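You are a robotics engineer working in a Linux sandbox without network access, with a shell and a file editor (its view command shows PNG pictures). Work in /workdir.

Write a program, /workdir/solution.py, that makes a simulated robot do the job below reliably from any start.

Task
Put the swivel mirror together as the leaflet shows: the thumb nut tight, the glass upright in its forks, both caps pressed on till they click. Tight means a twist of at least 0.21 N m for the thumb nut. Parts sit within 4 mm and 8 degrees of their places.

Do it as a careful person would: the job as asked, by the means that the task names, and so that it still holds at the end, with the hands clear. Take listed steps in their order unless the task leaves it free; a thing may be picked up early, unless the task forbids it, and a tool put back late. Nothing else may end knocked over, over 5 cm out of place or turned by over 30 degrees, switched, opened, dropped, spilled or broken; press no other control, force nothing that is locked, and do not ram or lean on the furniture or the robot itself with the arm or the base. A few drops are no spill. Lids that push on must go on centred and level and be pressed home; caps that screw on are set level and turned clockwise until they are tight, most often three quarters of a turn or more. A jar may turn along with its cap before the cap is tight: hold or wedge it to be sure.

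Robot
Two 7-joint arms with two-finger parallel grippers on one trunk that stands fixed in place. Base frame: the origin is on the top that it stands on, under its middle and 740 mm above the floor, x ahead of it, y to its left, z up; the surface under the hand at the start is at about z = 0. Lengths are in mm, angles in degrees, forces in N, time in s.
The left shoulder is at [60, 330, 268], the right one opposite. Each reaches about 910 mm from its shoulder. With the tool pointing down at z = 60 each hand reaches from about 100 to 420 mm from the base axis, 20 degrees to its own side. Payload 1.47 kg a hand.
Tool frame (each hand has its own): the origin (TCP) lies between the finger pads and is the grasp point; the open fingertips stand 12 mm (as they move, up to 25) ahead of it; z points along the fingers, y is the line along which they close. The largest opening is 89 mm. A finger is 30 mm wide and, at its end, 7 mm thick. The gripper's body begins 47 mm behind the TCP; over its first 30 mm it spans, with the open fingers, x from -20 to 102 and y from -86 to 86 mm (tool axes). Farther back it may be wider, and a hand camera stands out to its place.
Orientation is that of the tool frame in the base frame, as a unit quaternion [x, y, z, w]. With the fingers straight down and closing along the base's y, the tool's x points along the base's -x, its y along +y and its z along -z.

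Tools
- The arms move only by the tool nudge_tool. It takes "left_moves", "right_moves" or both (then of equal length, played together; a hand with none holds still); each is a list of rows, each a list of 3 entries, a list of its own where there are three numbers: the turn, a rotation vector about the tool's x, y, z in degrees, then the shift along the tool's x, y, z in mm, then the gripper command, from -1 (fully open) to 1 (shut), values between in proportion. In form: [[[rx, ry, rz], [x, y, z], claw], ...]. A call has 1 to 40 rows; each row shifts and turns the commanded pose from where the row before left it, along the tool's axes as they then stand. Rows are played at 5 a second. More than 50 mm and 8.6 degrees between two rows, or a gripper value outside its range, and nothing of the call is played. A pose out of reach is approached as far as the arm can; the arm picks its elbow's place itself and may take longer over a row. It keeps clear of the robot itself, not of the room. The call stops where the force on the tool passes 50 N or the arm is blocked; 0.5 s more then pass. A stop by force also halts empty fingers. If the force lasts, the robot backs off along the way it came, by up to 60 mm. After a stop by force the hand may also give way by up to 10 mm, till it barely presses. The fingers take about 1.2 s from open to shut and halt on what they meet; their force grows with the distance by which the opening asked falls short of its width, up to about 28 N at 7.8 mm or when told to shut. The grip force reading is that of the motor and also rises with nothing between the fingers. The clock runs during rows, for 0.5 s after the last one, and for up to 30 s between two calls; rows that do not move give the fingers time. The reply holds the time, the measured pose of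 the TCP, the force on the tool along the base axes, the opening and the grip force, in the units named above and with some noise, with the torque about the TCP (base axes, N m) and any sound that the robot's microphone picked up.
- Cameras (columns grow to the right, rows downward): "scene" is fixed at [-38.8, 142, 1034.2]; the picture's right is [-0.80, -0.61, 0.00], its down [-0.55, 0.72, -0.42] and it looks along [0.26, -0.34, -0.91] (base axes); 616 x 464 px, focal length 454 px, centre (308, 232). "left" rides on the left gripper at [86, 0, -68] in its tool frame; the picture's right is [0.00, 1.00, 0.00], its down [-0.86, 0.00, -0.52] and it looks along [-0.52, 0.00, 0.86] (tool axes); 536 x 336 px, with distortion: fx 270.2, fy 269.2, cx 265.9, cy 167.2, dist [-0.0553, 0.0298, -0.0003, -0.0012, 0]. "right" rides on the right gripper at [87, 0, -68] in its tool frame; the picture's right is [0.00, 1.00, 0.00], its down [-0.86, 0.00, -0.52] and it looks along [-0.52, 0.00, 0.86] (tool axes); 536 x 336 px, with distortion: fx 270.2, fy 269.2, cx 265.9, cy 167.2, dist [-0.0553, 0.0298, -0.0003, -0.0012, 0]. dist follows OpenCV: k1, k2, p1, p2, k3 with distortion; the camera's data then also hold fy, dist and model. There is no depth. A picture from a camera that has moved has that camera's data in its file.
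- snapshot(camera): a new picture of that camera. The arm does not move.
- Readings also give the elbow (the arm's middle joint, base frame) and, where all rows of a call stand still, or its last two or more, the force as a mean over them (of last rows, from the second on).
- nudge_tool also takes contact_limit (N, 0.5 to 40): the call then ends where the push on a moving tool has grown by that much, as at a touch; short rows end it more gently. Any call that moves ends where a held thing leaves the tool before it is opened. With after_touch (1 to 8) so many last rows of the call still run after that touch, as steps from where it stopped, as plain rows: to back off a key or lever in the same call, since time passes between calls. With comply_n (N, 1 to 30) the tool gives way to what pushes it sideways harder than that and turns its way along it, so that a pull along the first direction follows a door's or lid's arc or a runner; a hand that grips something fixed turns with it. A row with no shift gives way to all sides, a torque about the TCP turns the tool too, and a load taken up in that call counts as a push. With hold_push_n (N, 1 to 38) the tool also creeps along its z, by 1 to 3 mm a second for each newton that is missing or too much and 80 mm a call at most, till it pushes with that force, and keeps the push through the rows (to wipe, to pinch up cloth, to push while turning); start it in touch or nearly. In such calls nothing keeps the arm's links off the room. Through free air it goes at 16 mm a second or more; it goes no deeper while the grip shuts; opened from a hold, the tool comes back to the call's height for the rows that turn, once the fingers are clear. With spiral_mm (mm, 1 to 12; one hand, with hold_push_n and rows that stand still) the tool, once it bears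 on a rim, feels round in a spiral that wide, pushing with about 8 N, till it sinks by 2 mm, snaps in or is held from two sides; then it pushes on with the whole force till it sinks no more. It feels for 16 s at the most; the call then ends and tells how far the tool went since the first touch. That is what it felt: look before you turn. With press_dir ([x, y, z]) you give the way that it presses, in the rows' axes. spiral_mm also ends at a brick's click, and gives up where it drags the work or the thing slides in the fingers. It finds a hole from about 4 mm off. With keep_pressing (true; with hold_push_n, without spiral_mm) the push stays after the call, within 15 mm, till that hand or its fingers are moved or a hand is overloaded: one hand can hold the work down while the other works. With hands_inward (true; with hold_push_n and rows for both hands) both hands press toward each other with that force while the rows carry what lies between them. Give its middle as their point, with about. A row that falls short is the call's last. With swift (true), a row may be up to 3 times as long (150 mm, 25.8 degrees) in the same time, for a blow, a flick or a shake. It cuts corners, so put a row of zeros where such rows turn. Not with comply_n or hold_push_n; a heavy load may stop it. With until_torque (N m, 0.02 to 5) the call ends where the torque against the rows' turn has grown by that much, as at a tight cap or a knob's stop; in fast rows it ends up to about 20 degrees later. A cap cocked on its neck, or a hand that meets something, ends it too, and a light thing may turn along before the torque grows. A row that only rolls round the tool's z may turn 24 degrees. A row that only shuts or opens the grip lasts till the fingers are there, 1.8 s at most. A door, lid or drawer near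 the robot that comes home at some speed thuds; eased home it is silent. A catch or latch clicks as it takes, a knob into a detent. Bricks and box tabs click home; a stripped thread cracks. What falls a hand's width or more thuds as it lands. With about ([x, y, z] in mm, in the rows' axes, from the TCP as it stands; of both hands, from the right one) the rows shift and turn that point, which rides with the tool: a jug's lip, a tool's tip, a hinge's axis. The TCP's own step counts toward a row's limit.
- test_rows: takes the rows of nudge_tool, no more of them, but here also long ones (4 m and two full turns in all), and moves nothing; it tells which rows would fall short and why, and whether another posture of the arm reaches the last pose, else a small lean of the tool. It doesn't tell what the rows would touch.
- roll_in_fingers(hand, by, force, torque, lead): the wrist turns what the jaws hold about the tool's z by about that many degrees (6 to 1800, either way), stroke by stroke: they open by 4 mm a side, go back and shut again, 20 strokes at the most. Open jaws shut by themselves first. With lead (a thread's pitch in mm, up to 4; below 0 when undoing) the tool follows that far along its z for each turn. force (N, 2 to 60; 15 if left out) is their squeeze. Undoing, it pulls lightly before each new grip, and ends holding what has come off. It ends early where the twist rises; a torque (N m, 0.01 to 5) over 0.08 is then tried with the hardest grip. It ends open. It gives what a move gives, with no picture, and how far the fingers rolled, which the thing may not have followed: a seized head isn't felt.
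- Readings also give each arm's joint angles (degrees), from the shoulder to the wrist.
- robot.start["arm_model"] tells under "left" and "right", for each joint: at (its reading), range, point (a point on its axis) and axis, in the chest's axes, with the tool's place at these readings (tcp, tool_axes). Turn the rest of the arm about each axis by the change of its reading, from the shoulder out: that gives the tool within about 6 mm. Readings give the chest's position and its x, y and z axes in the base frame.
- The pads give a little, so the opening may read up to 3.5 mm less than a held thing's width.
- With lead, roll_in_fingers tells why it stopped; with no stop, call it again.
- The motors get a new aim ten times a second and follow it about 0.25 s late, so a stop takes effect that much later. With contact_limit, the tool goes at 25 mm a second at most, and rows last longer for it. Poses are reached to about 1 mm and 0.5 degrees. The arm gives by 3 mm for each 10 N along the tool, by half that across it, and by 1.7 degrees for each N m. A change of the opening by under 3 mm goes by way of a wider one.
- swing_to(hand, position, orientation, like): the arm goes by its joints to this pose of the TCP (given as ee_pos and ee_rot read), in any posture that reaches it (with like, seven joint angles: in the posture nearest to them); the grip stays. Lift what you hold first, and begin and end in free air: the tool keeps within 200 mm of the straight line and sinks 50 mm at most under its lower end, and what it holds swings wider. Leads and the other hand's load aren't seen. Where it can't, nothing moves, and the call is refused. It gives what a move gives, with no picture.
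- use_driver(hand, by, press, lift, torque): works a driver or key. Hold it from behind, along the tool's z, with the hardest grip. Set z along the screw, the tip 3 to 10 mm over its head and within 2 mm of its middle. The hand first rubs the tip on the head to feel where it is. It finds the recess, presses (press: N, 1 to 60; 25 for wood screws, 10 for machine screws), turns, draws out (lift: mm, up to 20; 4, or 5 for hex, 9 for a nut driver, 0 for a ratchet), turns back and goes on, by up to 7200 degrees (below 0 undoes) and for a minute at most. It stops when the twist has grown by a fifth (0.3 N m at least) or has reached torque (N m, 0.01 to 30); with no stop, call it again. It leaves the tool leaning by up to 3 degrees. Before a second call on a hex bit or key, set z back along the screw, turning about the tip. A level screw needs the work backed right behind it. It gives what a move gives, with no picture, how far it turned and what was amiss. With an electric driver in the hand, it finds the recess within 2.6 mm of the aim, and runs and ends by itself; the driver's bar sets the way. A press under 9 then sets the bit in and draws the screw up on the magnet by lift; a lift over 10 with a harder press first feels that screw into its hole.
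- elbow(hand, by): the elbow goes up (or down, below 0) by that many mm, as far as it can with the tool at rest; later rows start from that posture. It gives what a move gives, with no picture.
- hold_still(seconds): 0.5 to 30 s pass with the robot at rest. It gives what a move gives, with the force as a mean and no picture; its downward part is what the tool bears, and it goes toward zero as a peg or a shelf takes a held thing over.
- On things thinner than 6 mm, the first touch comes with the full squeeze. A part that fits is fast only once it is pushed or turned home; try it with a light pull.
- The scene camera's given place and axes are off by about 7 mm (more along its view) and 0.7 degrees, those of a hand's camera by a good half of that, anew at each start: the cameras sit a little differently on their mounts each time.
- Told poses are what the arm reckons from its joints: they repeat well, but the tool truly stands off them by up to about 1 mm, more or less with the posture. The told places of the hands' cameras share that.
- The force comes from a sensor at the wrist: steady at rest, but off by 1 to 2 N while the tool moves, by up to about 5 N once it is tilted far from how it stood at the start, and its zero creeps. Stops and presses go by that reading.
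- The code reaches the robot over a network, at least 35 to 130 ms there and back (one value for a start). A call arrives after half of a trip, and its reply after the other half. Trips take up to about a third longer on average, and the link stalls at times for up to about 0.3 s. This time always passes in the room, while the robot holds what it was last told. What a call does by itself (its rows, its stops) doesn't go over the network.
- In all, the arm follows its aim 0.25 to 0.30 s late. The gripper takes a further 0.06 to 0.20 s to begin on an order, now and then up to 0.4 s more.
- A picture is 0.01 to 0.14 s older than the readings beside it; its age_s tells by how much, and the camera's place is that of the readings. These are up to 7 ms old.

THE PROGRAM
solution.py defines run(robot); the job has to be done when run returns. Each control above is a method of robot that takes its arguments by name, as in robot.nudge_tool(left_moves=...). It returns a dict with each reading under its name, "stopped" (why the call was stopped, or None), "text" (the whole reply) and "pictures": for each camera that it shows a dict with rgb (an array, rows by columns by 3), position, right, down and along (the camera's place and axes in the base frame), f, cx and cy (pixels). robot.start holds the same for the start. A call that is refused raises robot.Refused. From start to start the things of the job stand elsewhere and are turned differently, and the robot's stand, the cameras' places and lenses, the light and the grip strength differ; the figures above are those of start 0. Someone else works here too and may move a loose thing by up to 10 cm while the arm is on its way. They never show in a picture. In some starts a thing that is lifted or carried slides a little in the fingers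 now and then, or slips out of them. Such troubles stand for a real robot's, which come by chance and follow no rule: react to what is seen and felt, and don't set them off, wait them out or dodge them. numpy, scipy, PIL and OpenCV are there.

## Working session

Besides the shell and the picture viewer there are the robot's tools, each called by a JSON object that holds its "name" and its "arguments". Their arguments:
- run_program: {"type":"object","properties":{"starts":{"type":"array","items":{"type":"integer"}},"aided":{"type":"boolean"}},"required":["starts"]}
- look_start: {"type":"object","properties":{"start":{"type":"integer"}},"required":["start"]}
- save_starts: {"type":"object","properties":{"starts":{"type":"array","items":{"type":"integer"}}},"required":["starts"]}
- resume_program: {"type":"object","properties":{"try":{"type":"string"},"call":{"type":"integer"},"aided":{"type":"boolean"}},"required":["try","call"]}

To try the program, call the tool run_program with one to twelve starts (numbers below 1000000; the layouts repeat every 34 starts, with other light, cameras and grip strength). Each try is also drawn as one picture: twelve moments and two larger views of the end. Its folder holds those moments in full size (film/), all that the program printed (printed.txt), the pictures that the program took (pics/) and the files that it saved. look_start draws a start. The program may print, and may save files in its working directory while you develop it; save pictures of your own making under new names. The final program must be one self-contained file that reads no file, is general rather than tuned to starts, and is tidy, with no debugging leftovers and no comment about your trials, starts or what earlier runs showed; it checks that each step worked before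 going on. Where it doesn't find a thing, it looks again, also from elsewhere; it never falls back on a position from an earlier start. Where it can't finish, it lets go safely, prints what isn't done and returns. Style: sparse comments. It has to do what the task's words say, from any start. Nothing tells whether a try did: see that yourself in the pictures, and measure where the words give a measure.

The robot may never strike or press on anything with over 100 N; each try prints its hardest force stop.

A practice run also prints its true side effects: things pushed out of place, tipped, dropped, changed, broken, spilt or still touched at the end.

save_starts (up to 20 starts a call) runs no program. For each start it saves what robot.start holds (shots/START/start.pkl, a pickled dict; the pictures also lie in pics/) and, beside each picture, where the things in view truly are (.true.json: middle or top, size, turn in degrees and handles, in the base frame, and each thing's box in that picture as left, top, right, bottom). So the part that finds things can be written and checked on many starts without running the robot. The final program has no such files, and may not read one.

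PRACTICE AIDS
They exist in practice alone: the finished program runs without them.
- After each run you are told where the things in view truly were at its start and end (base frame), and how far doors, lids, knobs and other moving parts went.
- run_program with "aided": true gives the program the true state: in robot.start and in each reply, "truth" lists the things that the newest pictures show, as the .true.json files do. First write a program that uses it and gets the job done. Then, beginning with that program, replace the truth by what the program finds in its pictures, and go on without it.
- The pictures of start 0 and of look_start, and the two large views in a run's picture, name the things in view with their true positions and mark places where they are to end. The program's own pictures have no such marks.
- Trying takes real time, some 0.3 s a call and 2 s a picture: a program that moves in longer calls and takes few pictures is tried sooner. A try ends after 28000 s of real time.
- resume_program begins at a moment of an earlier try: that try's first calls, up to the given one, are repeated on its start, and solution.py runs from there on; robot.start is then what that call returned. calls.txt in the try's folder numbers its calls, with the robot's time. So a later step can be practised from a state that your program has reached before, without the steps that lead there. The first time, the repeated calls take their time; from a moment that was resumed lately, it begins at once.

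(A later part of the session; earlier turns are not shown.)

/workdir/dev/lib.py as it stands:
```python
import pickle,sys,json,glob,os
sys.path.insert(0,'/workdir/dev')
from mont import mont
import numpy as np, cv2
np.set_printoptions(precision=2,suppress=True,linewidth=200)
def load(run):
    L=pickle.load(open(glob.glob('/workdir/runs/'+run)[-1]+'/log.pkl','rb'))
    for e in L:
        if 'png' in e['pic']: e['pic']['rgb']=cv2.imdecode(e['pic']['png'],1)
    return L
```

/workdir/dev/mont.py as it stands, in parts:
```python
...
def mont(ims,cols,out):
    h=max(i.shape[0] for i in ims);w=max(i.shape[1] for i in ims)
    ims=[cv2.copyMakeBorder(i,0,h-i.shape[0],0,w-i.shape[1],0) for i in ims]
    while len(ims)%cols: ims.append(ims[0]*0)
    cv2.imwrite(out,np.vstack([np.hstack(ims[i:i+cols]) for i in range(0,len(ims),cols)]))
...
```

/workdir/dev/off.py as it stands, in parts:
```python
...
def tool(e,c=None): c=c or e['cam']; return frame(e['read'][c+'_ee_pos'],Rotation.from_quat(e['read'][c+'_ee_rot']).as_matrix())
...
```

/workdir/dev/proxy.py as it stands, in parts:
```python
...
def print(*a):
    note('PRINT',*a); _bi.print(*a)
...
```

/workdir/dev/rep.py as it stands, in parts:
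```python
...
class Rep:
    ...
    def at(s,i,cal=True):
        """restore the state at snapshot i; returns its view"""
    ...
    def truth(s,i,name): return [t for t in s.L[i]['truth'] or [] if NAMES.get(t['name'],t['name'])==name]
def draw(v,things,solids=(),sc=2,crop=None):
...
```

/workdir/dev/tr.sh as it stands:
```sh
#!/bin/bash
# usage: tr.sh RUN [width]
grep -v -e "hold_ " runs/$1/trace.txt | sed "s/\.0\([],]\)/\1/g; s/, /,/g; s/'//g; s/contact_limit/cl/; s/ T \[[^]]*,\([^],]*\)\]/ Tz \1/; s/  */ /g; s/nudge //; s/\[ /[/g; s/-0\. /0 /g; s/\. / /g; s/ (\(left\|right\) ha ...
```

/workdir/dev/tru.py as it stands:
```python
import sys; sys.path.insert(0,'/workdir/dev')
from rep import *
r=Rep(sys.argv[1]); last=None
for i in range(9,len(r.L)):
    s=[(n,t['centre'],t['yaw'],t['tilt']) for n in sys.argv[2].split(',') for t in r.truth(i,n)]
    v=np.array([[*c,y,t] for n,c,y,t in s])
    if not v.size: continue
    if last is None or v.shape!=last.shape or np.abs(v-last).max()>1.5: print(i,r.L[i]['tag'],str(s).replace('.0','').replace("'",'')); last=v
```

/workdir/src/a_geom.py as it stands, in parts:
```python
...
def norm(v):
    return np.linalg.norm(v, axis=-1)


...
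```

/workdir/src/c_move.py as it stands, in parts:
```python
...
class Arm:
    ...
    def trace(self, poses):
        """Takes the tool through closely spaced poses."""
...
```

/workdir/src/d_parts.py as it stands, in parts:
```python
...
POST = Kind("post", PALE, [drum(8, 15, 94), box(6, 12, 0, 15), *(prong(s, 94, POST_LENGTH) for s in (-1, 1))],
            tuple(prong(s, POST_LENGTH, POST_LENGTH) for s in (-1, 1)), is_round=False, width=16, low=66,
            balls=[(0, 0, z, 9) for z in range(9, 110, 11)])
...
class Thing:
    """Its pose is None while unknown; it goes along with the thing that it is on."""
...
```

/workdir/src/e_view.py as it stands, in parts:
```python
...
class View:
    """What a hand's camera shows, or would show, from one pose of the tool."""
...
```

{"name": "run_program", "arguments": {"starts": [123,124,125,126,127,128,129,130,131,132,133,134], "aided": true}}

```text
start 123: the program ran to its end; ended at 641 s after 419 calls; force stops 0; side effects: none; picture: runs/019_start123/film.png
truly, at the start (base frame, mm): mirror foot middle [216.0, 188.0, 62.0], turned 34.0 degrees; trinket dish middle [321.0, 351.0, 9.0], turned -92.0 degrees; stem sleeve middle [226.0, 380.0, 30.0], turned 6.0 degrees; cross bar middle [402.0, 592.0, 8.0], turned -76.0 degrees; fork post middle [264.0, 56.0, 61.0], turned -94.0 degrees; fork post middle [259.0, -8.0, 61.0], turned -94.0 degrees; round mirror middle [388.0, 77.0, 64.0], turned -106.0 degrees; thumb nut middle [480.0, 491.0, 8.0], turned 178.0 degrees; post cap middle [427.0, -71.0, 11.0], turned -95.0 degrees; post cap middle [335.0, -261.0, 11.0], turned -150.0 degrees; mirror holder middle [388.0, 77.0, 15.0], turned -106.0 degrees; leaflet middle [646.0, 149.0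, 133.0], turned -70.0 degrees; post holder middle [262.0, 24.0, 9.0], turned -94.0 degrees
truly, at the end (base frame, mm): mirror foot middle [216.0, 191.0, 62.0], turned 27.0 degrees; trinket dish middle [216.0, 192.0, 27.0], turned -122.0 degrees; stem sleeve middle [216.0, 191.0, 66.0], turned -57.0 degrees; cross bar middle [217.0, 192.0, 104.0], turned 53.0 degrees; fork post middle [261.0, 251.0, 154.0], turned -126.0 degrees; fork post middle [173.0, 132.0, 154.0], turned -127.0 degrees; round mirror middle [217.0, 192.0, 194.0], turned -127.0 degrees; thumb nut middle [216.0, 191.0, 119.0], turned 109.0 degrees; post cap middle [173.0, 132.0, 214.0], turned 93.0 degrees; post cap middle [261.0, 251.0, 214.0], turned -13.0 degrees; post holder middle [262.0, 25.0, 9.0], turned -94.0 degrees; mirror holder middle [388.0, 77.0, 15.0], turned -106.0 degrees
The mirror is put together.

start 124: the program ran to its end; ended at 686 s after 420 calls; force stops 0; side effects: none; picture: runs/019_start124/film.png
truly, at the start (base frame, mm): mirror foot middle [177.0, -183.0, 62.0], turned -155.0 degrees; trinket dish middle [288.0, 137.0, 9.0], turned -5.0 degrees; stem sleeve middle [321.0, 262.0, 30.0], turned 21.0 degrees; cross bar middle [329.0, 16.0, 8.0], turned -11.0 degrees; fork post middle [326.0, -276.0, 61.0], turned -53.0 degrees; fork post middle [364.0, -328.0, 61.0], turned -53.0 degrees; round mirror middle [336.0, -474.0, 64.0], turned -89.0 degrees; thumb nut middle [354.0, -188.0, 8.0], turned 168.0 degrees; post cap middle [509.0, -416.0, 11.0], turned 67.0 degrees; leaflet middle [616.0, -94.0, 133.0], turned -75.0 degrees; mirror holder middle [336.0, -475.0, 15.0], turned -89.0 degrees; post holder middle [345.0, -302.0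, 9.0], turned -53.0 degrees
truly, at the end (base frame, mm): mirror foot middle [168.0, -187.0, 62.0], turned -161.0 degrees; trinket dish middle [168.0, -187.0, 27.0], turned -118.0 degrees; stem sleeve middle [169.0, -187.0, 66.0], turned 134.0 degrees; cross bar middle [169.0, -187.0, 104.0], turned -26.0 degrees; fork post middle [102.0, -155.0, 154.0], turned -26.0 degrees; fork post middle [235.0, -219.0, 154.0], turned -26.0 degrees; round mirror middle [169.0, -187.0, 194.0], turned -26.0 degrees; thumb nut middle [168.0, -187.0, 119.0], turned -54.0 degrees; post cap middle [235.0, -219.0, 214.0], turned -22.0 degrees; post cap middle [102.0, -155.0, 214.0], turned -133.0 degrees; post holder middle [345.0, -302.0, 9.0], turned -53.0 degrees
the cap is not where it was
The mirror is put together.

start 125: the program ran to its end; ended at 768 s after 475 calls; force stops 0; side effects: none; picture: runs/019_start125/film.png
truly, at the start (base frame, mm): mirror foot middle [407.0, -80.0, 62.0], turned -173.0 degrees; trinket dish middle [181.0, 17.0, 9.0], turned -86.0 degrees; stem sleeve middle [153.0, -81.0, 30.0], turned 98.0 degrees; cross bar middle [387.0, -234.0, 8.0], turned -176.0 degrees; fork post middle [216.0, -214.0, 61.0], turned -119.0 degrees; fork post middle [185.0, -270.0, 61.0], turned -119.0 degrees; round mirror middle [399.0, -389.0, 64.0], turned -95.0 degrees; thumb nut middle [400.0, 196.0, 8.0], turned 155.0 degrees; post cap middle [506.0, -310.0, 11.0], turned 129.0 degrees; post cap middle [342.0, -599.0, 11.0], turned -24.0 degrees; leaflet middle [669.0, -29.0, 133.0], turned -85.0 degrees; mirror holder middle [399.0, -389.0, 15.0], turned -95.0 degrees; post holder middle [200.0, -242.0, 9.0], turned -119.0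 degrees; clipboard middle [630.0, -630.0, 9.0], turned -96.0 degrees
truly, at the end (base frame, mm): mirror foot middle [408.0, -81.0, 62.0], turned -173.0 degrees; trinket dish middle [407.0, -82.0, 27.0], turned 144.0 degrees; stem sleeve middle [407.0, -81.0, 66.0], turned 52.0 degrees; cross bar middle [407.0, -81.0, 104.0], turned -161.0 degrees; fork post middle [337.0, -106.0, 154.0], turned 19.0 degrees; fork post middle [477.0, -57.0, 154.0], turned 19.0 degrees; round mirror middle [407.0, -81.0, 194.0], turned 19.0 degrees; thumb nut middle [408.0, -81.0, 119.0], turned -67.0 degrees; post cap middle [477.0, -57.0, 214.0], turned 140.0 degrees; post cap middle [337.0, -106.0, 214.0], turned -144.0 degrees; leaflet middle [669.0, -29.0, 133.0], turned -85.0 degrees; post holder middle [200.0, -242.0, 9.0], turned -119.0 degrees
the glass doesn't stay upright
The mirror is put together.

start 126: the program ran to its end; ended at 570 s after 368 calls; force stops 0; side effects: none; picture: runs/019_start126/film.png
truly, at the start (base frame, mm): mirror foot middle [395.0, -233.0, 62.0], turned 103.0 degrees; trinket dish middle [181.0, -261.0, 9.0], turned 79.0 degrees; stem sleeve middle [270.0, 166.0, 30.0], turned -82.0 degrees; cross bar middle [440.0, 98.0, 8.0], turned -73.0 degrees; fork post middle [274.0, -377.0, 61.0], turned -79.0 degrees; fork post middle [286.0, -440.0, 61.0], turned -79.0 degrees; round mirror middle [379.0, -442.0, 64.0], turned -104.0 degrees; thumb nut middle [207.0, -105.0, 8.0], turned -17.0 degrees; post cap middle [329.0, -569.0, 11.0], turned -81.0 degrees; post cap middle [278.0, -285.0, 11.0], turned 66.0 degrees; leaflet middle [637.0, -172.0, 133.0], turned -89.0 degrees; mirror holder middle [379.0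, -443.0, 15.0], turned -104.0 degrees; post holder middle [280.0, -409.0, 9.0], turned -79.0 degrees
truly, at the end (base frame, mm): mirror foot middle [396.0, -231.0, 62.0], turned 98.0 degrees; trinket dish middle [396.0, -231.0, 27.0], turned -40.0 degrees; cross bar middle [396.0, -232.0, 104.0], turned -46.0 degrees; fork post middle [345.0, -179.0, 154.0], turned -46.0 degrees; fork post middle [448.0, -285.0, 154.0], turned -45.0 degrees; round mirror middle [397.0, -232.0, 194.0], turned -46.0 degrees; thumb nut middle [396.0, -231.0, 119.0], turned 141.0 degrees; post cap middle [344.0, -178.0, 214.0], turned 91.0 degrees; post cap middle [448.0, -285.0, 214.0], turned 92.0 degrees; leaflet middle [637.0, -172.0, 133.0], turned -89.0 degrees; mirror holder middle [379.0, -443.0, 15.0], turned -104.0 degrees; post holder middle [279.0, -408.0, 9.0], turned -80.0 degrees
The mirror is put together.

start 127: the program ran to its end; ended at 719 s after 395 calls; force stops 0; side effects: model post is still touched; picture: runs/019_start127/film.png
truly, at the start (base frame, mm): mirror foot middle [576.0, -27.0, 62.0], turned 145.0 degrees; trinket dish middle [353.0, -204.0, 9.0], turned -81.0 degrees; stem sleeve middle [421.0, -52.0, 30.0], turned -140.0 degrees; cross bar middle [291.0, 67.0, 8.0], turned -157.0 degrees; fork post middle [622.0, -168.0, 61.0], turned -16.0 degrees; fork post middle [683.0, -185.0, 61.0], turned -16.0 degrees; round mirror middle [772.0, 55.0, 64.0], turned -24.0 degrees; thumb nut middle [138.0, -7.0, 8.0], turned -32.0 degrees; post cap middle [653.0, 105.0, 11.0], turned 135.0 degrees; post cap middle [884.0, -51.0, 11.0], turned -77.0 degrees; leaflet middle [487.0, 305.0, 133.0], turned -3.0 degrees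; post holder middle [653.0, -177.0, 9.0], turned -16.0 degrees; mirror holder middle [773.0, 55.0, 15.0], turned -24.0 degrees
truly, at the end (base frame, mm): mirror foot middle [571.0, -28.0, 62.0], turned 128.0 degrees; trinket dish middle [571.0, -29.0, 27.0], turned -70.0 degrees; stem sleeve middle [572.0, -29.0, 66.0], turned -170.0 degrees; cross bar middle [572.0, -28.0, 104.0], turned 143.0 degrees; fork post middle [614.0, -178.0, 61.0], turned -10.0 degrees; fork post middle [677.0, -188.0, 76.0], turned 173.0 degrees; round mirror middle [772.0, 55.0, 64.0], turned -24.0 degrees; thumb nut middle [571.0, -28.0, 119.0], turned 116.0 degrees; post cap middle [653.0, 105.0, 11.0], turned 135.0 degrees; post cap middle [884.0, -51.0, 11.0], turned -77.0 degrees; post holder middle [645.0, -184.0, 9.0], turned -10.0 degrees; mirror holder middle [773.0, 55.0, 15.0], turned -24.0 degrees; leaflet middle [487.0, 305.0, 133.0], turned -3.0 degrees
the post touched something above its place
the post touched something above its place
the post doesn't go in
the post doesn't go in
the post touched something above its place
the post touched something above its place
the post touched something above its place
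the post touched something above its place
the post touched something above its place
the post touched something above its place
the post touched something above its place
the post touched something above its place
the post touched something above its place
the post touched something above its place
the post touched something above its place
the post touched something above its place
the post touched something above its place
the post touched something above its place
the post touched something above its place
the post touched something above its place
Not done: fit the post; fit the post; fit the glass; fit the cap; fit the cap; set the glass upright

start 128: the program ran to its end; ended at 826 s after 506 calls; force stops 0; side effects: none; picture: runs/019_start128/film.png
truly, at the start (base frame, mm): mirror foot middle [242.0, -211.0, 62.0], turned 25.0 degrees; trinket dish middle [285.0, -27.0, 9.0], turned -60.0 degrees; stem sleeve middle [420.0, -167.0, 30.0], turned -135.0 degrees; cross bar middle [131.0, 168.0, 8.0], turned -67.0 degrees; fork post middle [241.0, -348.0, 61.0], turned -77.0 degrees; fork post middle [256.0, -410.0, 61.0], turned -77.0 degrees; round mirror middle [394.0, -379.0, 64.0], turned -106.0 degrees; thumb nut middle [376.0, 130.0, 8.0], turned 92.0 degrees; post cap middle [346.0, -564.0, 11.0], turned 63.0 degrees; leaflet middle [622.0, -120.0, 133.0], turned -79.0 degrees; mirror holder middle [393.0, -379.0, 15.0], turned -106.0 degrees; post holder middle [249.0, -379.0, 9.0], turned -77.0 degrees
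truly, at the end (base frame, mm): mirror foot middle [235.0, -216.0, 62.0], turned 10.0 degrees; trinket dish middle [235.0, -217.0, 27.0], turned -98.0 degrees; stem sleeve middle [234.0, -217.0, 66.0], turned 168.0 degrees; cross bar middle [235.0, -217.0, 104.0], turned -15.0 degrees; fork post middle [163.0, -198.0, 154.0], turned -15.0 degrees; fork post middle [306.0, -237.0, 154.0], turned 164.0 degrees; round mirror middle [234.0, -217.0, 194.0], turned 164.0 degrees; thumb nut middle [235.0, -216.0, 119.0], turned -160.0 degrees; post cap middle [306.0, -237.0, 214.0], turned 103.0 degrees; post cap middle [163.0, -198.0, 214.0], turned -41.0 degrees; post holder middle [248.0, -379.0, 9.0], turned -77.0 degrees; mirror holder middle [393.0, -379.0, 15.0], turned -106.0 degrees
the glass doesn't show in its place
The mirror is put together.

start 129: the program ran to its end; ended at 531 s after 346 calls; force stops 0; side effects: none; picture: runs/019_start129/film.png
truly, at the start (base frame, mm): mirror foot middle [322.0, 89.0, 62.0], turned 32.0 degrees; trinket dish middle [813.0, -20.0, 9.0], turned -5.0 degrees; stem sleeve middle [500.0, 60.0, 30.0], turned -142.0 degrees; cross bar middle [580.0, 126.0, 8.0], turned 4.0 degrees; fork post middle [171.0, 65.0, 61.0], turned -141.0 degrees; fork post middle [121.0, 25.0, 61.0], turned -141.0 degrees; round mirror middle [118.0, -84.0, 64.0], turned 168.0 degrees; thumb nut middle [706.0, 13.0, 8.0], turned -117.0 degrees; post cap middle [94.0, 152.0, 11.0], turned 76.0 degrees; post cap middle [312.0, -110.0, 11.0], turned -44.0 degrees; leaflet middle [414.0, -342.0, 133.0], turned 179.0 degrees
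truly, at the end (base frame, mm): mirror foot middle [320.0, 89.0, 62.0], turned 29.0 degrees; trinket dish middle [320.0, 88.0, 27.0], turned 32.0 degrees; stem sleeve middle [320.0, 88.0, 66.0], turned -154.0 degrees; cross bar middle [320.0, 88.0, 104.0], turned -43.0 degrees; fork post middle [374.0, 38.0, 154.0], turned -43.0 degrees; fork post middle [265.0, 139.0, 154.0], turned 137.0 degrees; round mirror middle [320.0, 88.0, 194.0], turned 137.0 degrees; thumb nut middle [320.0, 89.0, 119.0], turned 2.0 degrees; post cap middle [374.0, 38.0, 214.0], turned -104.0 degrees; post cap middle [265.0, 139.0, 214.0], turned 157.0 degrees; post holder middle [146.0, 45.0, 9.0], turned -141.0 degrees; leaflet middle [414.0, -342.0, 133.0], turned 179.0 degrees; mirror holder middle [117.0, -83.0, 15.0], turned 168.0 degrees
The mirror is put together.

start 130: the program ran to its end; ended at 667 s after 422 calls; force stops 0; side effects: none; picture: runs/019_start130/film.png
truly, at the start (base frame, mm): mirror foot middle [406.0, -195.0, 62.0], turned -33.0 degrees; trinket dish middle [200.0, -368.0, 9.0], turned -171.0 degrees; cross bar middle [332.0, -26.0, 8.0], turned 138.0 degrees; fork post middle [311.0, -447.0, 61.0], turned -83.0 degrees; fork post middle [318.0, -510.0, 61.0], turned -83.0 degrees; round mirror middle [418.0, -386.0, 64.0], turned -98.0 degrees; thumb nut middle [472.0, 186.0, 8.0], turned -131.0 degrees; post cap middle [147.0, -489.0, 11.0], turned -90.0 degrees; post cap middle [165.0, -593.0, 11.0], turned -147.0 degrees; leaflet middle [683.0, -242.0, 133.0], turned -81.0 degrees
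truly, at the end (base frame, mm): mirror foot middle [409.0, -206.0, 62.0], turned -38.0 degrees; trinket dish middle [409.0, -207.0, 27.0], turned 134.0 degrees; stem sleeve middle [410.0, -206.0, 66.0], turned 47.0 degrees; cross bar middle [410.0, -206.0, 104.0], turned -165.0 degrees; fork post middle [481.0, -187.0, 154.0], turned 15.0 degrees; fork post middle [338.0, -225.0, 154.0], turned 15.0 degrees; round mirror middle [410.0, -206.0, 194.0], turned 15.0 degrees; thumb nut middle [409.0, -206.0, 119.0], turned -24.0 degrees; post cap middle [481.0, -187.0, 214.0], turned 167.0 degrees; post cap middle [338.0, -225.0, 214.0], turned 123.0 degrees; leaflet middle [683.0, -242.0, 133.0], turned -81.0 degrees; mirror holder middle [418.0, -387.0, 15.0], turned -98.0 degrees
The mirror is put together.

start 131: the program ran to its end; ended at 765 s after 472 calls; force stops 0; side effects: none; picture: runs/019_start131/film.png
truly, at the start (base frame, mm): mirror foot middle [385.0, -256.0, 62.0], turned 166.0 degrees; trinket dish middle [177.0, -267.0, 9.0], turned 94.0 degrees; stem sleeve middle [445.0, -142.0, 30.0], turned 22.0 degrees; cross bar middle [354.0, 63.0, 8.0], turned 151.0 degrees; fork post middle [237.0, -446.0, 61.0], turned -90.0 degrees; fork post middle [237.0, -510.0, 61.0], turned -90.0 degrees; round mirror middle [337.0, -522.0, 64.0], turned -110.0 degrees; post cap middle [405.0, -386.0, 11.0], turned 7.0 degrees; post cap middle [55.0, -473.0, 11.0], turned 98.0 degrees; leaflet middle [617.0, -247.0, 133.0], turned -82.0 degrees; post holder middle [237.0, -478.0, 9.0], turned -90.0 degrees; mirror holder middle [337.0, -523.0, 15.0], turned -110.0 degrees
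truly, at the end (base frame, mm): mirror foot middle [396.0, -253.0, 62.0], turned 168.0 degrees; trinket dish middle [396.0, -253.0, 27.0], turned 83.0 degrees; stem sleeve middle [397.0, -253.0, 66.0], turned 18.0 degrees; cross bar middle [396.0, -253.0, 104.0], turned -158.0 degrees; fork post middle [327.0, -280.0, 154.0], turned -158.0 degrees; fork post middle [465.0, -226.0, 154.0], turned 21.0 degrees; round mirror middle [396.0, -253.0, 194.0], turned 21.0 degrees; thumb nut middle [396.0, -253.0, 119.0], turned -43.0 degrees; post cap middle [327.0, -280.0, 214.0], turned -133.0 degrees; post cap middle [465.0, -226.0, 214.0], turned 73.0 degrees; leaflet middle [617.0, -247.0, 133.0], turned -82.0 degrees; mirror holder middle [336.0, -523.0, 15.0], turned -110.0 degrees; post holder middle [237.0, -477.0, 9.0], turned -91.0 degrees
the post doesn't go in
The mirror is put together.

start 132: the program ran to its end; ended at 671 s after 433 calls; force stops 0; side effects: none; picture: runs/019_start132/film.png
truly, at the start (base frame, mm): mirror foot middle [511.0, -26.0, 62.0], turned -32.0 degrees; trinket dish middle [174.0, -215.0, 9.0], turned 63.0 degrees; stem sleeve middle [304.0, 10.0, 30.0], turned 67.0 degrees; cross bar middle [333.0, 94.0, 8.0], turned 177.0 degrees; fork post middle [659.0, -140.0, 61.0], turned 17.0 degrees; fork post middle [720.0, -121.0, 61.0], turned 17.0 degrees; round mirror middle [717.0, 31.0, 64.0], turned 10.0 degrees; thumb nut middle [304.0, -83.0, 8.0], turned 66.0 degrees; post cap middle [524.0, 93.0, 11.0], turned 100.0 degrees; post cap middle [847.0, -87.0, 11.0], turned -18.0 degrees; leaflet middle [653.0, 293.0, 133.0], turned 16.0 degrees; post holder middle [689.0, -130.0, 9.0], turned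 17.0 degrees; mirror holder middle [717.0, 31.0, 15.0], turned 10.0 degrees
truly, at the end (base frame, mm): mirror foot middle [510.0, -26.0, 62.0], turned -33.0 degrees; trinket dish middle [510.0, -26.0, 27.0], turned 177.0 degrees; stem sleeve middle [510.0, -26.0, 66.0], turned 50.0 degrees; cross bar middle [510.0, -26.0, 104.0], turned 160.0 degrees; fork post middle [440.0, 0.0, 154.0], turned -20.0 degrees; fork post middle [579.0, -52.0, 154.0], turned -20.0 degrees; round mirror middle [511.0, -26.0, 194.0], turned -20.0 degrees; thumb nut middle [510.0, -26.0, 119.0], turned -135.0 degrees; post cap middle [440.0, 0.0, 214.0], turned -71.0 degrees; post cap middle [579.0, -52.0, 214.0], turned -61.0 degrees; mirror holder middle [717.0, 31.0, 15.0], turned 10.0 degrees; post holder middle [689.0, -131.0, 9.0], turned 17.0 degrees; leaflet middle [653.0, 293.0, 133.0], turned 16.0 degrees
The mirror is put together.

start 133: the program ran to its end; ended at 779 s after 442 calls; force stops 0; side effects: none; picture: runs/019_start133/film.png
truly, at the start (base frame, mm): mirror foot middle [441.0, -200.0, 62.0], turned 121.0 degrees; stem sleeve middle [287.0, -232.0, 30.0], turned 83.0 degrees; cross bar middle [378.0, 125.0, 8.0], turned -82.0 degrees; fork post middle [209.0, -365.0, 61.0], turned -88.0 degrees; fork post middle [212.0, -429.0, 61.0], turned -88.0 degrees; round mirror middle [355.0, -452.0, 64.0], turned -116.0 degrees; thumb nut middle [272.0, 195.0, 8.0], turned 12.0 degrees; post cap middle [226.0, -253.0, 11.0], turned -34.0 degrees; post cap middle [284.0, -581.0, 11.0], turned 162.0 degrees; leaflet middle [672.0, -174.0, 133.0], turned -89.0 degrees
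truly, at the end (base frame, mm): mirror foot middle [437.0, -201.0, 62.0], turned 121.0 degrees; trinket dish middle [437.0, -202.0, 27.0], turned 66.0 degrees; stem sleeve middle [437.0, -201.0, 66.0], turned 96.0 degrees; cross bar middle [438.0, -201.0, 104.0], turned -160.0 degrees; fork post middle [507.0, -176.0, 154.0], turned 20.0 degrees; fork post middle [368.0, -227.0, 154.0], turned -159.0 degrees; round mirror middle [439.0, -201.0, 194.0], turned -160.0 degrees; thumb nut middle [437.0, -201.0, 119.0], turned 97.0 degrees; post cap middle [507.0, -176.0, 214.0], turned 176.0 degrees; post cap middle [368.0, -227.0, 214.0], turned 45.0 degrees; leaflet middle [672.0, -174.0, 133.0], turned -89.0 degrees; mirror holder middle [354.0, -453.0, 15.0], turned -115.0 degrees
the dish doesn't go in
the thumb nut slipped out of the right hand
The mirror is put together.

start 134: the program ran to its end; ended at 608 s after 392 calls; force stops 0; side effects: none; picture: runs/019_start134/film.png
truly, at the start (base frame, mm): mirror foot middle [416.0, -200.0, 62.0], turned 172.0 degrees; trinket dish middle [375.0, 107.0, 9.0], turned 0.0 degrees; stem sleeve middle [260.0, -6.0, 30.0], turned 112.0 degrees; cross bar middle [365.0, 254.0, 8.0], turned 178.0 degrees; fork post middle [189.0, -264.0, 61.0], turned -69.0 degrees; fork post middle [212.0, -324.0, 61.0], turned -69.0 degrees; round mirror middle [356.0, -380.0, 64.0], turned -99.0 degrees; thumb nut middle [187.0, 112.0, 8.0], turned -139.0 degrees; post cap middle [305.0, -517.0, 11.0], turned 180.0 degrees; post cap middle [255.0, -562.0, 11.0], turned -73.0 degrees; leaflet middle [663.0, -119.0, 133.0], turned -83.0 degrees; post holder middle [201.0, -294.0, 9.0], turned -69.0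 degrees; mirror holder middle [356.0, -381.0, 15.0], turned -99.0 degrees
truly, at the end (base frame, mm): mirror foot middle [415.0, -199.0, 62.0], turned 169.0 degrees; trinket dish middle [415.0, -198.0, 27.0], turned -36.0 degrees; stem sleeve middle [415.0, -198.0, 66.0], turned 104.0 degrees; cross bar middle [415.0, -198.0, 104.0], turned 177.0 degrees; fork post middle [489.0, -202.0, 154.0], turned 177.0 degrees; fork post middle [341.0, -194.0, 154.0], turned -3.0 degrees; round mirror middle [415.0, -198.0, 194.0], turned -3.0 degrees; thumb nut middle [415.0, -199.0, 119.0], turned -177.0 degrees; post cap middle [489.0, -202.0, 214.0], turned -143.0 degrees; post cap middle [341.0, -194.0, 214.0], turned 159.0 degrees; leaflet middle [663.0, -119.0, 133.0], turned -83.0 degrees; mirror holder middle [356.0, -381.0, 15.0], turned -99.0 degrees; post holder middle [200.0, -294.0, 9.0], turned -69.0 degrees
The mirror is put together.
```

```bash
cd /workdir; dev/tr.sh 019_start127 | sed -n '/DONE tighten/,$p' | head -75; grep -c leant runs/019_*/trace.txt
```

```text
DONE tighten the thumb nut
PLAN post right 2.05 tilt -0.00 seat [635.26 -66.85 96.73] lean 0.00 0.00
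#234 380/600 r reach_for/open_to/stay [572.3,-27.8,206.7] F [0,0.9,-0.1] Tz 0.01 op 35.90 
#235 382/602 swing r travel/follow/swing dq 0 q [13,37,0,77,0,66,-1] [683,-183.3,153.2] F [0,0.7,0.2] Tz 0.02 op 35.90 
#237 SNAP 34 right fit/pick/reach_for/look
 fit post holder q 0.76 at [652.29 -176.36 -0.9 ] 163.94 moved [-0.14 -0.31 -0.9 ] [0 0 -0.21] bare 0.00
#238 386/606 r pick/reach_for/line {cl: 5} [682.8,-183.3,117.1] F [-0.1,0.6,0.5] Tz 0.02 op 35.90 
#240 SNAP 35 right fit/pick/reach_for/look
 fit post holder q 0.73 at [652.14 -176.52 -0.87] 163.90 moved [-0.14 -0.16 -0.87] [0 0 -0.04] bare 0.00
#241 390/609 r pick/reach_for/line {cl: 5} [683.8,-184.6,92.5] F [-0.2,0,0.5] Tz 0.02 op 35.90 
#242 391/611 r grip/open_to/stay [683.7,-184.5,92.3] F [-0.5,0,0.5] Tz 0.03 op 16.00 
#244 SNAP 36 right fit/pick/note_grip/look
#245 395/615 r back_out/rise/line [683.2,-184.6,153.5] F [-0.3,0.6,-0.1] Tz 0.02 op 16.00 
#246 397/618 swing r travel/follow/swing dq 0 q [24,34,0,65,0,81,27] [636.5,-67,255.9] F [-0.8,0.6,-0.4] Tz 0.02 op 16.00 
#248 SNAP 37 right fit/deliver/measure_seat/look
 rolled 5.13 0.50
 slide post q 0.58 0.58 [-1.39 0 0 ] 0.00
 seat seen 0.88
 fit foot q 0.94 at [571.32 -28.22 -0.64] -6.39 moved [-1.97 -1.8 -0.64] [0 0 -3.98] bare 0.00
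 fit cross bar q 0.96 at [571.99 -28.29 95.36] 142.86 moved [0.67 -0.08 0 ] [0 0 -0.04] bare 0.00
 goal [630.98 -72.97 96.36]
#249 402/625 r slide_in/ease/line {cl: 6} [633.5,-73,223.6] F [-0.5,0.2,-0.4] Tz 0.02 op 16.00 
#250 403/626 r slide_in/ease/line {cl: 6} [633.3,-72.5,221.3] F [-0.8,1,0.1] Tz 0.01 op 16.00 STOP row 1: touch
PRINT the post touched something above its place
#251 404/628 r back_out/rise/line [633.2,-73.2,255.3] F [-0.2,0.4,-0.8] Tz 0.01 op 16.00 
#252 408/635 swing r travel/follow/swing dq 1 q [24,31,1,70,0,79,-148] [628.1,-72.2,255.8] F [0,0.3,0.3] Tz 0.03 op 16.00 
#254 SNAP 38 right fit/deliver/measure_seat/look
 rolled 5.29 0.55
 slide post q 0.61 0.62 [-0.39 0 0.75] 0.54
 seat seen 0.50
 fit foot q 0.90 at [571.18 -28.27 0.08] -6.22 moved [-0.14 -0.05 0.08] [0 0 0.18] bare 0.00
 fit cross bar q 0.93 at [571.78 -28.3 96.08] 142.82 moved [0.6 -0.03 0 ] [0 0 -0.25] bare 0.00
 goal [630.74 -73.02 97.08]
#255 412/642 r slide_in/ease/line {cl: 6} [627.4,-71.6,225.4] F [-0.5,0.5,0.1] Tz 0.02 op 16.00 
#256 413/643 r slide_in/ease/line {cl: 6} [627.8,-73,221.7] F [-1.2,-0.2,3.5] Tz 0.01 op 16.00 
#257 414/645 r slide_in/ease/line {cl: 6} [628.1,-73,221.7] F [-0.3,0.5,0.7] Tz 0.02 op 16.00 STOP row 1: touch
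PRINT the post touched something above its place
#258 416/647 r back_out/rise/line [627.4,-73.7,255.3] F [-0.6,0.3,-0.4] Tz 0.01 op 16.00 
#259 419/652 swing r travel/follow/swing dq 0 q [13,38,0,74,0,69,-1] [686.4,-184,161.8] F [-0.8,0.3,-0.6] Tz 0.02 op 16.00 
#261 SNAP 39 right fit/deliver/measure_seat/look
 rolled 3.55 0.46
 slide post q 0.47 0.47 [0.06 0 0 ] 0.00
 seat seen 0.38
 fit post holder q 0.68 at [651.48 -176.15 -0.54] 164.57 moved [-0.66 0.37 -0.54] [0 0 0.67] bare 0.00
 goal [682.33 -184.67 2.46]
#262 423/658 r slide_in/ease/line {cl: 6} [686.2,-184,130.2] F [-0.2,0.9,-0.2] Tz 0.03 op 15.60 
#263 424/659 r slide_in/ease/line {cl: 6} [685.2,-183.8,126.7] F [-1.4,0.4,2.9] Tz 0.02 op 16.00 
#264 425/661 r slide_in/ease/line {cl: 6} [686.6,-182.3,118.9] F [-0.3,0.8,-0.1] Tz 0.03 op 15.60 
#265 426/662 r slide_in/ease/line {cl: 6} [685.1,-183.8,116.3] F [-0.2,0.9,0] Tz 0.02 op 15.60 
#266 427/665 r lower/rise/line {cl: 4.0} [685.1,-183.9,113.2] F [-0.7,0.9,0.7] Tz 0.03 op 15.60 STOP row 6: touch
 lowered [-0.52 -0.34 19.84]
#267 429/667 r lower/rise/line {cl: 4.0} [685.1,-183.9,113.2] F [-0.9,0.9,0.8] Tz 0.03 op 15.60 STOP row 4: touch
 lowered [-0.7 -0.36 19.85]
#268 446/701 r slide_in/push/stay {hold_push_n: 4,press_dir: ..,spiral_mm: 2.5} [684.8,-181.7,112.9] F [-1.6,0,3.9] Tz 0.05 op 15.60 the right tool went since the first t
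#269 447/703 r lower/rise/line {cl: 4.0} [685.2,-181.2,113] F [-0.6,0.5,1.7] Tz 0.01 op 15.60 STOP row 5: touch
 lowered [-0.42 2.36 19.64]
#270 465/735 r slide_in/push/stay {hold_push_n: 4,press_dir: ..,spiral_mm: 4} [685.2,-181.4,112.7] F [0.1,1,2.7] Tz 0.03 op 15.60 the right tool went since the first touc
#271 466/737 r lower/rise/line {cl: 4.0} [685.1,-181.4,112.8] F [0.1,0.6,1.3] Tz 0.03 op 15.60 STOP row 4: touch
 lowered [-0.38 2.55 19.44]
#272 483/768 r slide_in/push/stay {hold_push_n: 4,press_dir: ..,spiral_mm: 5} [683.4,-187.6,112.4] F [1.4,0.4,3] Tz 0.01 op 15.60 the right tool went since the first touc
 seated [-1.54 -3.58 19.02]
PRINT the post doesnt go in
#273 485/771 r back_out/rise/line [681.7,-186.2,159.8] F [-0.1,0.6,-0.2] Tz 0.01 op 15.60 
#274 486/773 swing r travel/follow/swing dq 1 q [-4,41,25,73,-17,70,8] [685.6,-182.9,162.2] F [-0.3,0.5,-0.2] Tz 0.02 op 15.60 
#276 SNAP 40 right fit/deliver/measure_seat/look
 rolled 3.39 0.46
 slide post q 0.50 0.50 [0.59 0 0 ] 0.00
 seat seen 0.38
 fit post holder q 0.76 at [647.69 -180.66 -0.66] 167.69 moved [-3.79 -4.51 -0.66] [0 0 3.12] bare 0.00
 goal [678.95 -187.48 2.34]
#277 490/779 r slide_in/ease/line {cl: 6} [682.1,-186.1,130.7] F [0.1,0.8,-0.2] Tz 0.03 op 15.60 
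#278 491/780 r slide_in/ease/line {cl: 6} [682.1,-186.9,124.7] F [-0.9,0.4,0.3] Tz 0.01 op 15.60 
#279 492/781 r slide_in/ease/line {cl: 6} [681.7,-186.6,120] F [0,0.7,-0.3] Tz 0.01 op 15.60 
#280 492/783 r slide_in/ease/line {cl: 6} [682,-186.4,116.6] F [-0.6,0.5,2] Tz -0.01 op 15.60 
#281 494/785 r lower/rise/line {cl: 4.0} [681.9,-186.7,112.3] F [-0.1,1,1.2] Tz 0 op 15.60 STOP row 7: touch
runs/019_start123/trace.txt:0
runs/019_start124/trace.txt:0
runs/019_start125/trace.txt:0
runs/019_start126/trace.txt:0
runs/019_start127/trace.txt:0
runs/019_start128/trace.txt:0
runs/019_start129/trace.txt:0
runs/019_start130/trace.txt:0
runs/019_start131/trace.txt:0
runs/019_start132/trace.txt:0
runs/019_start133/trace.txt:0
runs/019_start134/trace.txt:0
```

```bash
cd /workdir && OMP_NUM_THREADS=1 python3 dev/tru.py 019_start127 "post,cross bar" | tail -12
```

```text
41 #291 deliver/measure_seat [(post, [614, -178, 61], -11, 0), (post, [681, -187, 111], -9, 0), (cross bar, [572, -28, 104], 143, 0)]
42 #298 deliver/measure_seat [(post, [614, -178, 61], -10, 0), (post, [674, -190, 112], 174, 1), (cross bar, [572, -28, 104], 143, 0)]
44 #312 deliver/measure_seat [(post, [614, -178, 61], -10, 0), (post, [681, -187, 109], -7, 1), (cross bar, [572, -28, 104], 143, 0)]
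45 #319 deliver/measure_seat [(post, [614, -178, 61], -10, 0), (post, [678, -188, 109], -6, 1), (cross bar, [572, -28, 104], 143, 0)]
46 #326 deliver/measure_seat [(post, [614, -178, 61], -10, 0), (post, [671, -191, 109], -7, 2), (cross bar, [572, -28, 104], 143, 0)]
47 #332 deliver/measure_seat [(post, [614, -178, 61], -10, 0), (post, [673, -191, 109], -7, 2), (cross bar, [572, -28, 104], 143, 0)]
50 #351 deliver/measure_seat [(post, [614, -178, 61], -10, 0), (post, [671, -191, 109], 173, 3), (cross bar, [572, -28, 104], 143, 0)]
51 #358 deliver/measure_seat [(post, [614, -178, 61], -10, 0), (post, [676, -190, 107], 173, 2), (cross bar, [572, -28, 104], 143, 0)]
52 #366 deliver/measure_seat [(post, [614, -178, 61], -10, 0), (post, [677, -189, 109], -6, 2), (cross bar, [572, -28, 104], 143, 0)]
53 #373 deliver/measure_seat [(post, [614, -178, 61], -10, 0), (post, [671, -190, 110], -7, 3), (cross bar, [572, -28, 104], 143, 0)]
55 #386 deliver/measure_seat [(post, [614, -178, 61], -10, 0), (post, [671, -190, 110], 173, 3), (cross bar, [572, -28, 104], 143, 0)]
56 #393 deliver/measure_seat [(post, [614, -178, 61], -10, 0), (post, [677, -189, 110], 173, 4), (cross bar, [572, -28, 104], 143, 0)]
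```

```bash
cd /workdir && OMP_NUM_THREADS=1 python3 dev/tru.py 019_start127 "post" | head -8; cat > /tmp/a.py <<'E'
import sys; sys.path.insert(0,'/workdir/dev')
from rep import *
r=Rep('019_start127'); ims=[]
for i in (36,37,38,39):
    v=r.at(i); a=v.arm; t=Thing(POST,local=v.tool@a.load_pose); v2=View(v.camera,v.tool,v.opening,v.rgb)
    print(i,v.tool[:3,3],r.truth(i,'post')[-1]['centre'])
    ims.append(draw(v2,[t],sc=3)[200:1000,500:1100])
mont(ims,4,'view/m.png')
E
OMP_NUM_THREADS=1 python3 /tmp/a.py
```

```text
9 #33 pick/reach_for [(post, [622, -168, 61], -16, 0), (post, [683, -185, 61], -16, 0)]
37 #248 deliver/measure_seat [(post, [622, -168, 61], -16, 0), (post, [636, -67, 204], -31, 0)]
38 #254 deliver/measure_seat [(post, [622, -168, 61], -16, 0), (post, [629, -72, 203], 145, 0)]
39 #261 deliver/measure_seat [(post, [622, -168, 61], -16, 0), (post, [686, -185, 110], -14, 0)]
40 #276 deliver/measure_seat [(post, [617, -173, 61], -13, 0), (post, [685, -183, 111], -12, 1)]
41 #291 deliver/measure_seat [(post, [614, -178, 61], -11, 0), (post, [681, -187, 111], -9, 0)]
42 #298 deliver/measure_seat [(post, [614, -178, 61], -10, 0), (post, [674, -190, 112], 174, 1)]
44 #312 deliver/measure_seat [(post, [614, -178, 61], -10, 0), (post, [681, -187, 109], -7, 1)]
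36 [ 683.7 -184.5   92.3] [683.0, -185.0, 61.0]
37 [636.5 -67.1 255.9] [636.0, -67.0, 204.0]
38 [628.2 -72.3 255.8] [629.0, -72.0, 203.0]
39 [ 686.6 -184.1  162. ] [686.0, -185.0, 110.0]
```

View /workdir/view/m.png

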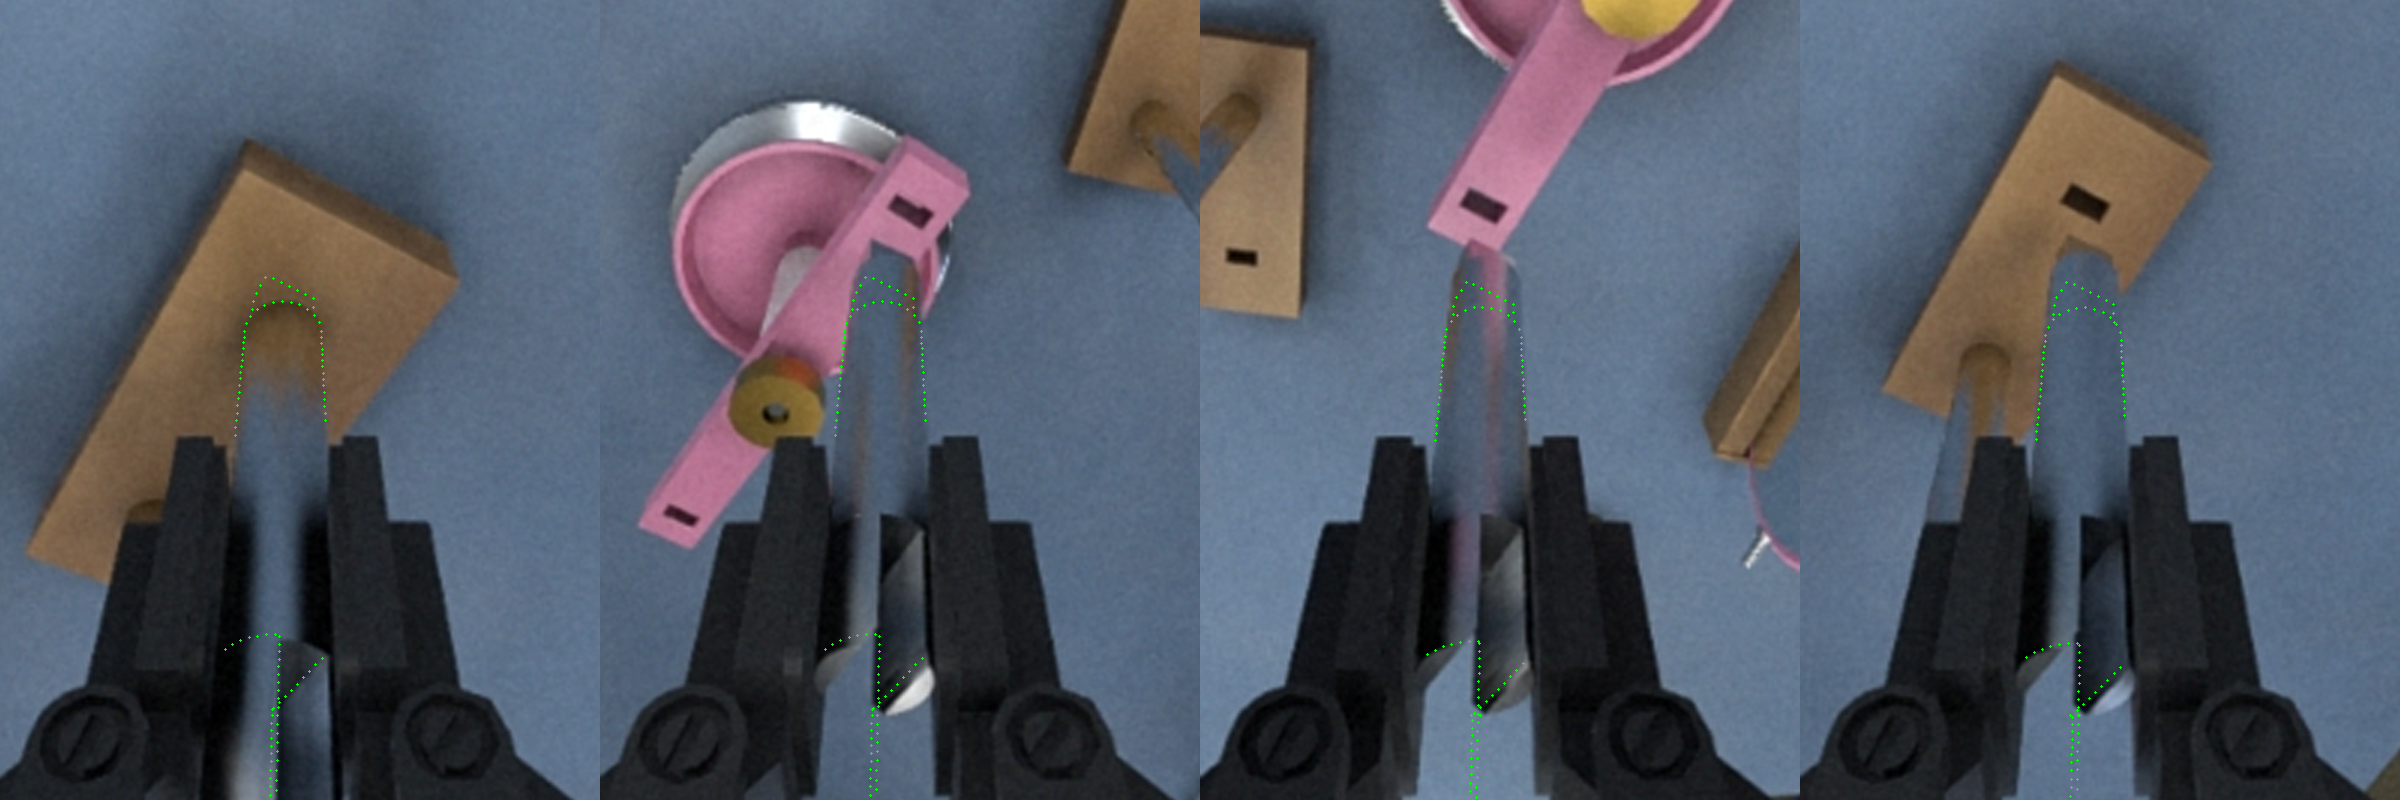

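```bash
cd /workdir && grep -h -o "the [a-z ]* slipped out" runs/01[2-9]*/printed.txt | sort | uniq -c; grep -h "^PLAN" runs/01[2-9]*/trace.txt | awk '{print $2}' | sort | uniq -c; cat > /tmp/a.py <<'E'
import re,glob,numpy as np
for f in sorted(glob.glob('runs/01[2-9]*/trace.txt')):
    o=[]
    for l in open(f):
        m=re.match(r'\s+slide ([a-z ]+) q (\S+) (\S+) \[(.*)\] (\S+)',l)
        if m:
            v=np.array(m[4].split(),float)
            if np.linalg.norm(v)>3.5: o.append(f'{m[1]} {v[2]:.0f}/{float(m[5]):.0f}deg q{m[2]}>{m[3]}')
        if 'slipped out' in l and 'PRINT' in l: o.append('SLIP '+l[10:].split(' slipped')[0])
    if o: print(f[5:17],'; '.join(o))
E
python3 /tmp/a.py
```

```text
      1 the cap slipped out
      4 the cross bar slipped out
      4 the dish slipped out
      1 the sleeve slipped out
      8 the thumb nut slipped out
     69 cap
     47 cross
     63 dish
     29 glass
     57 post
     46 sleeve
     67 thumb
015_start105 SLIP thumb nut
015_start110 SLIP thumb nut; SLIP thumb nut
015_start112 SLIP dish
016_start114 SLIP thumb nut
016_start117 SLIP dish
016_start118 SLIP dish; SLIP dish
016_start120 SLIP cross bar
017_start108 SLIP thumb nut
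018_start105 SLIP cross bar
018_start108 SLIP cross bar
018_start109 SLIP thumb nut; SLIP cross bar; SLIP sleeve
018_start110 SLIP thumb nut; SLIP cap
019_start131 post 18/-1deg q0.44>0.56; glass 12/1deg q0.40>0.83
019_start133 SLIP thumb nut; glass 6/0deg q0.59>0.77
```

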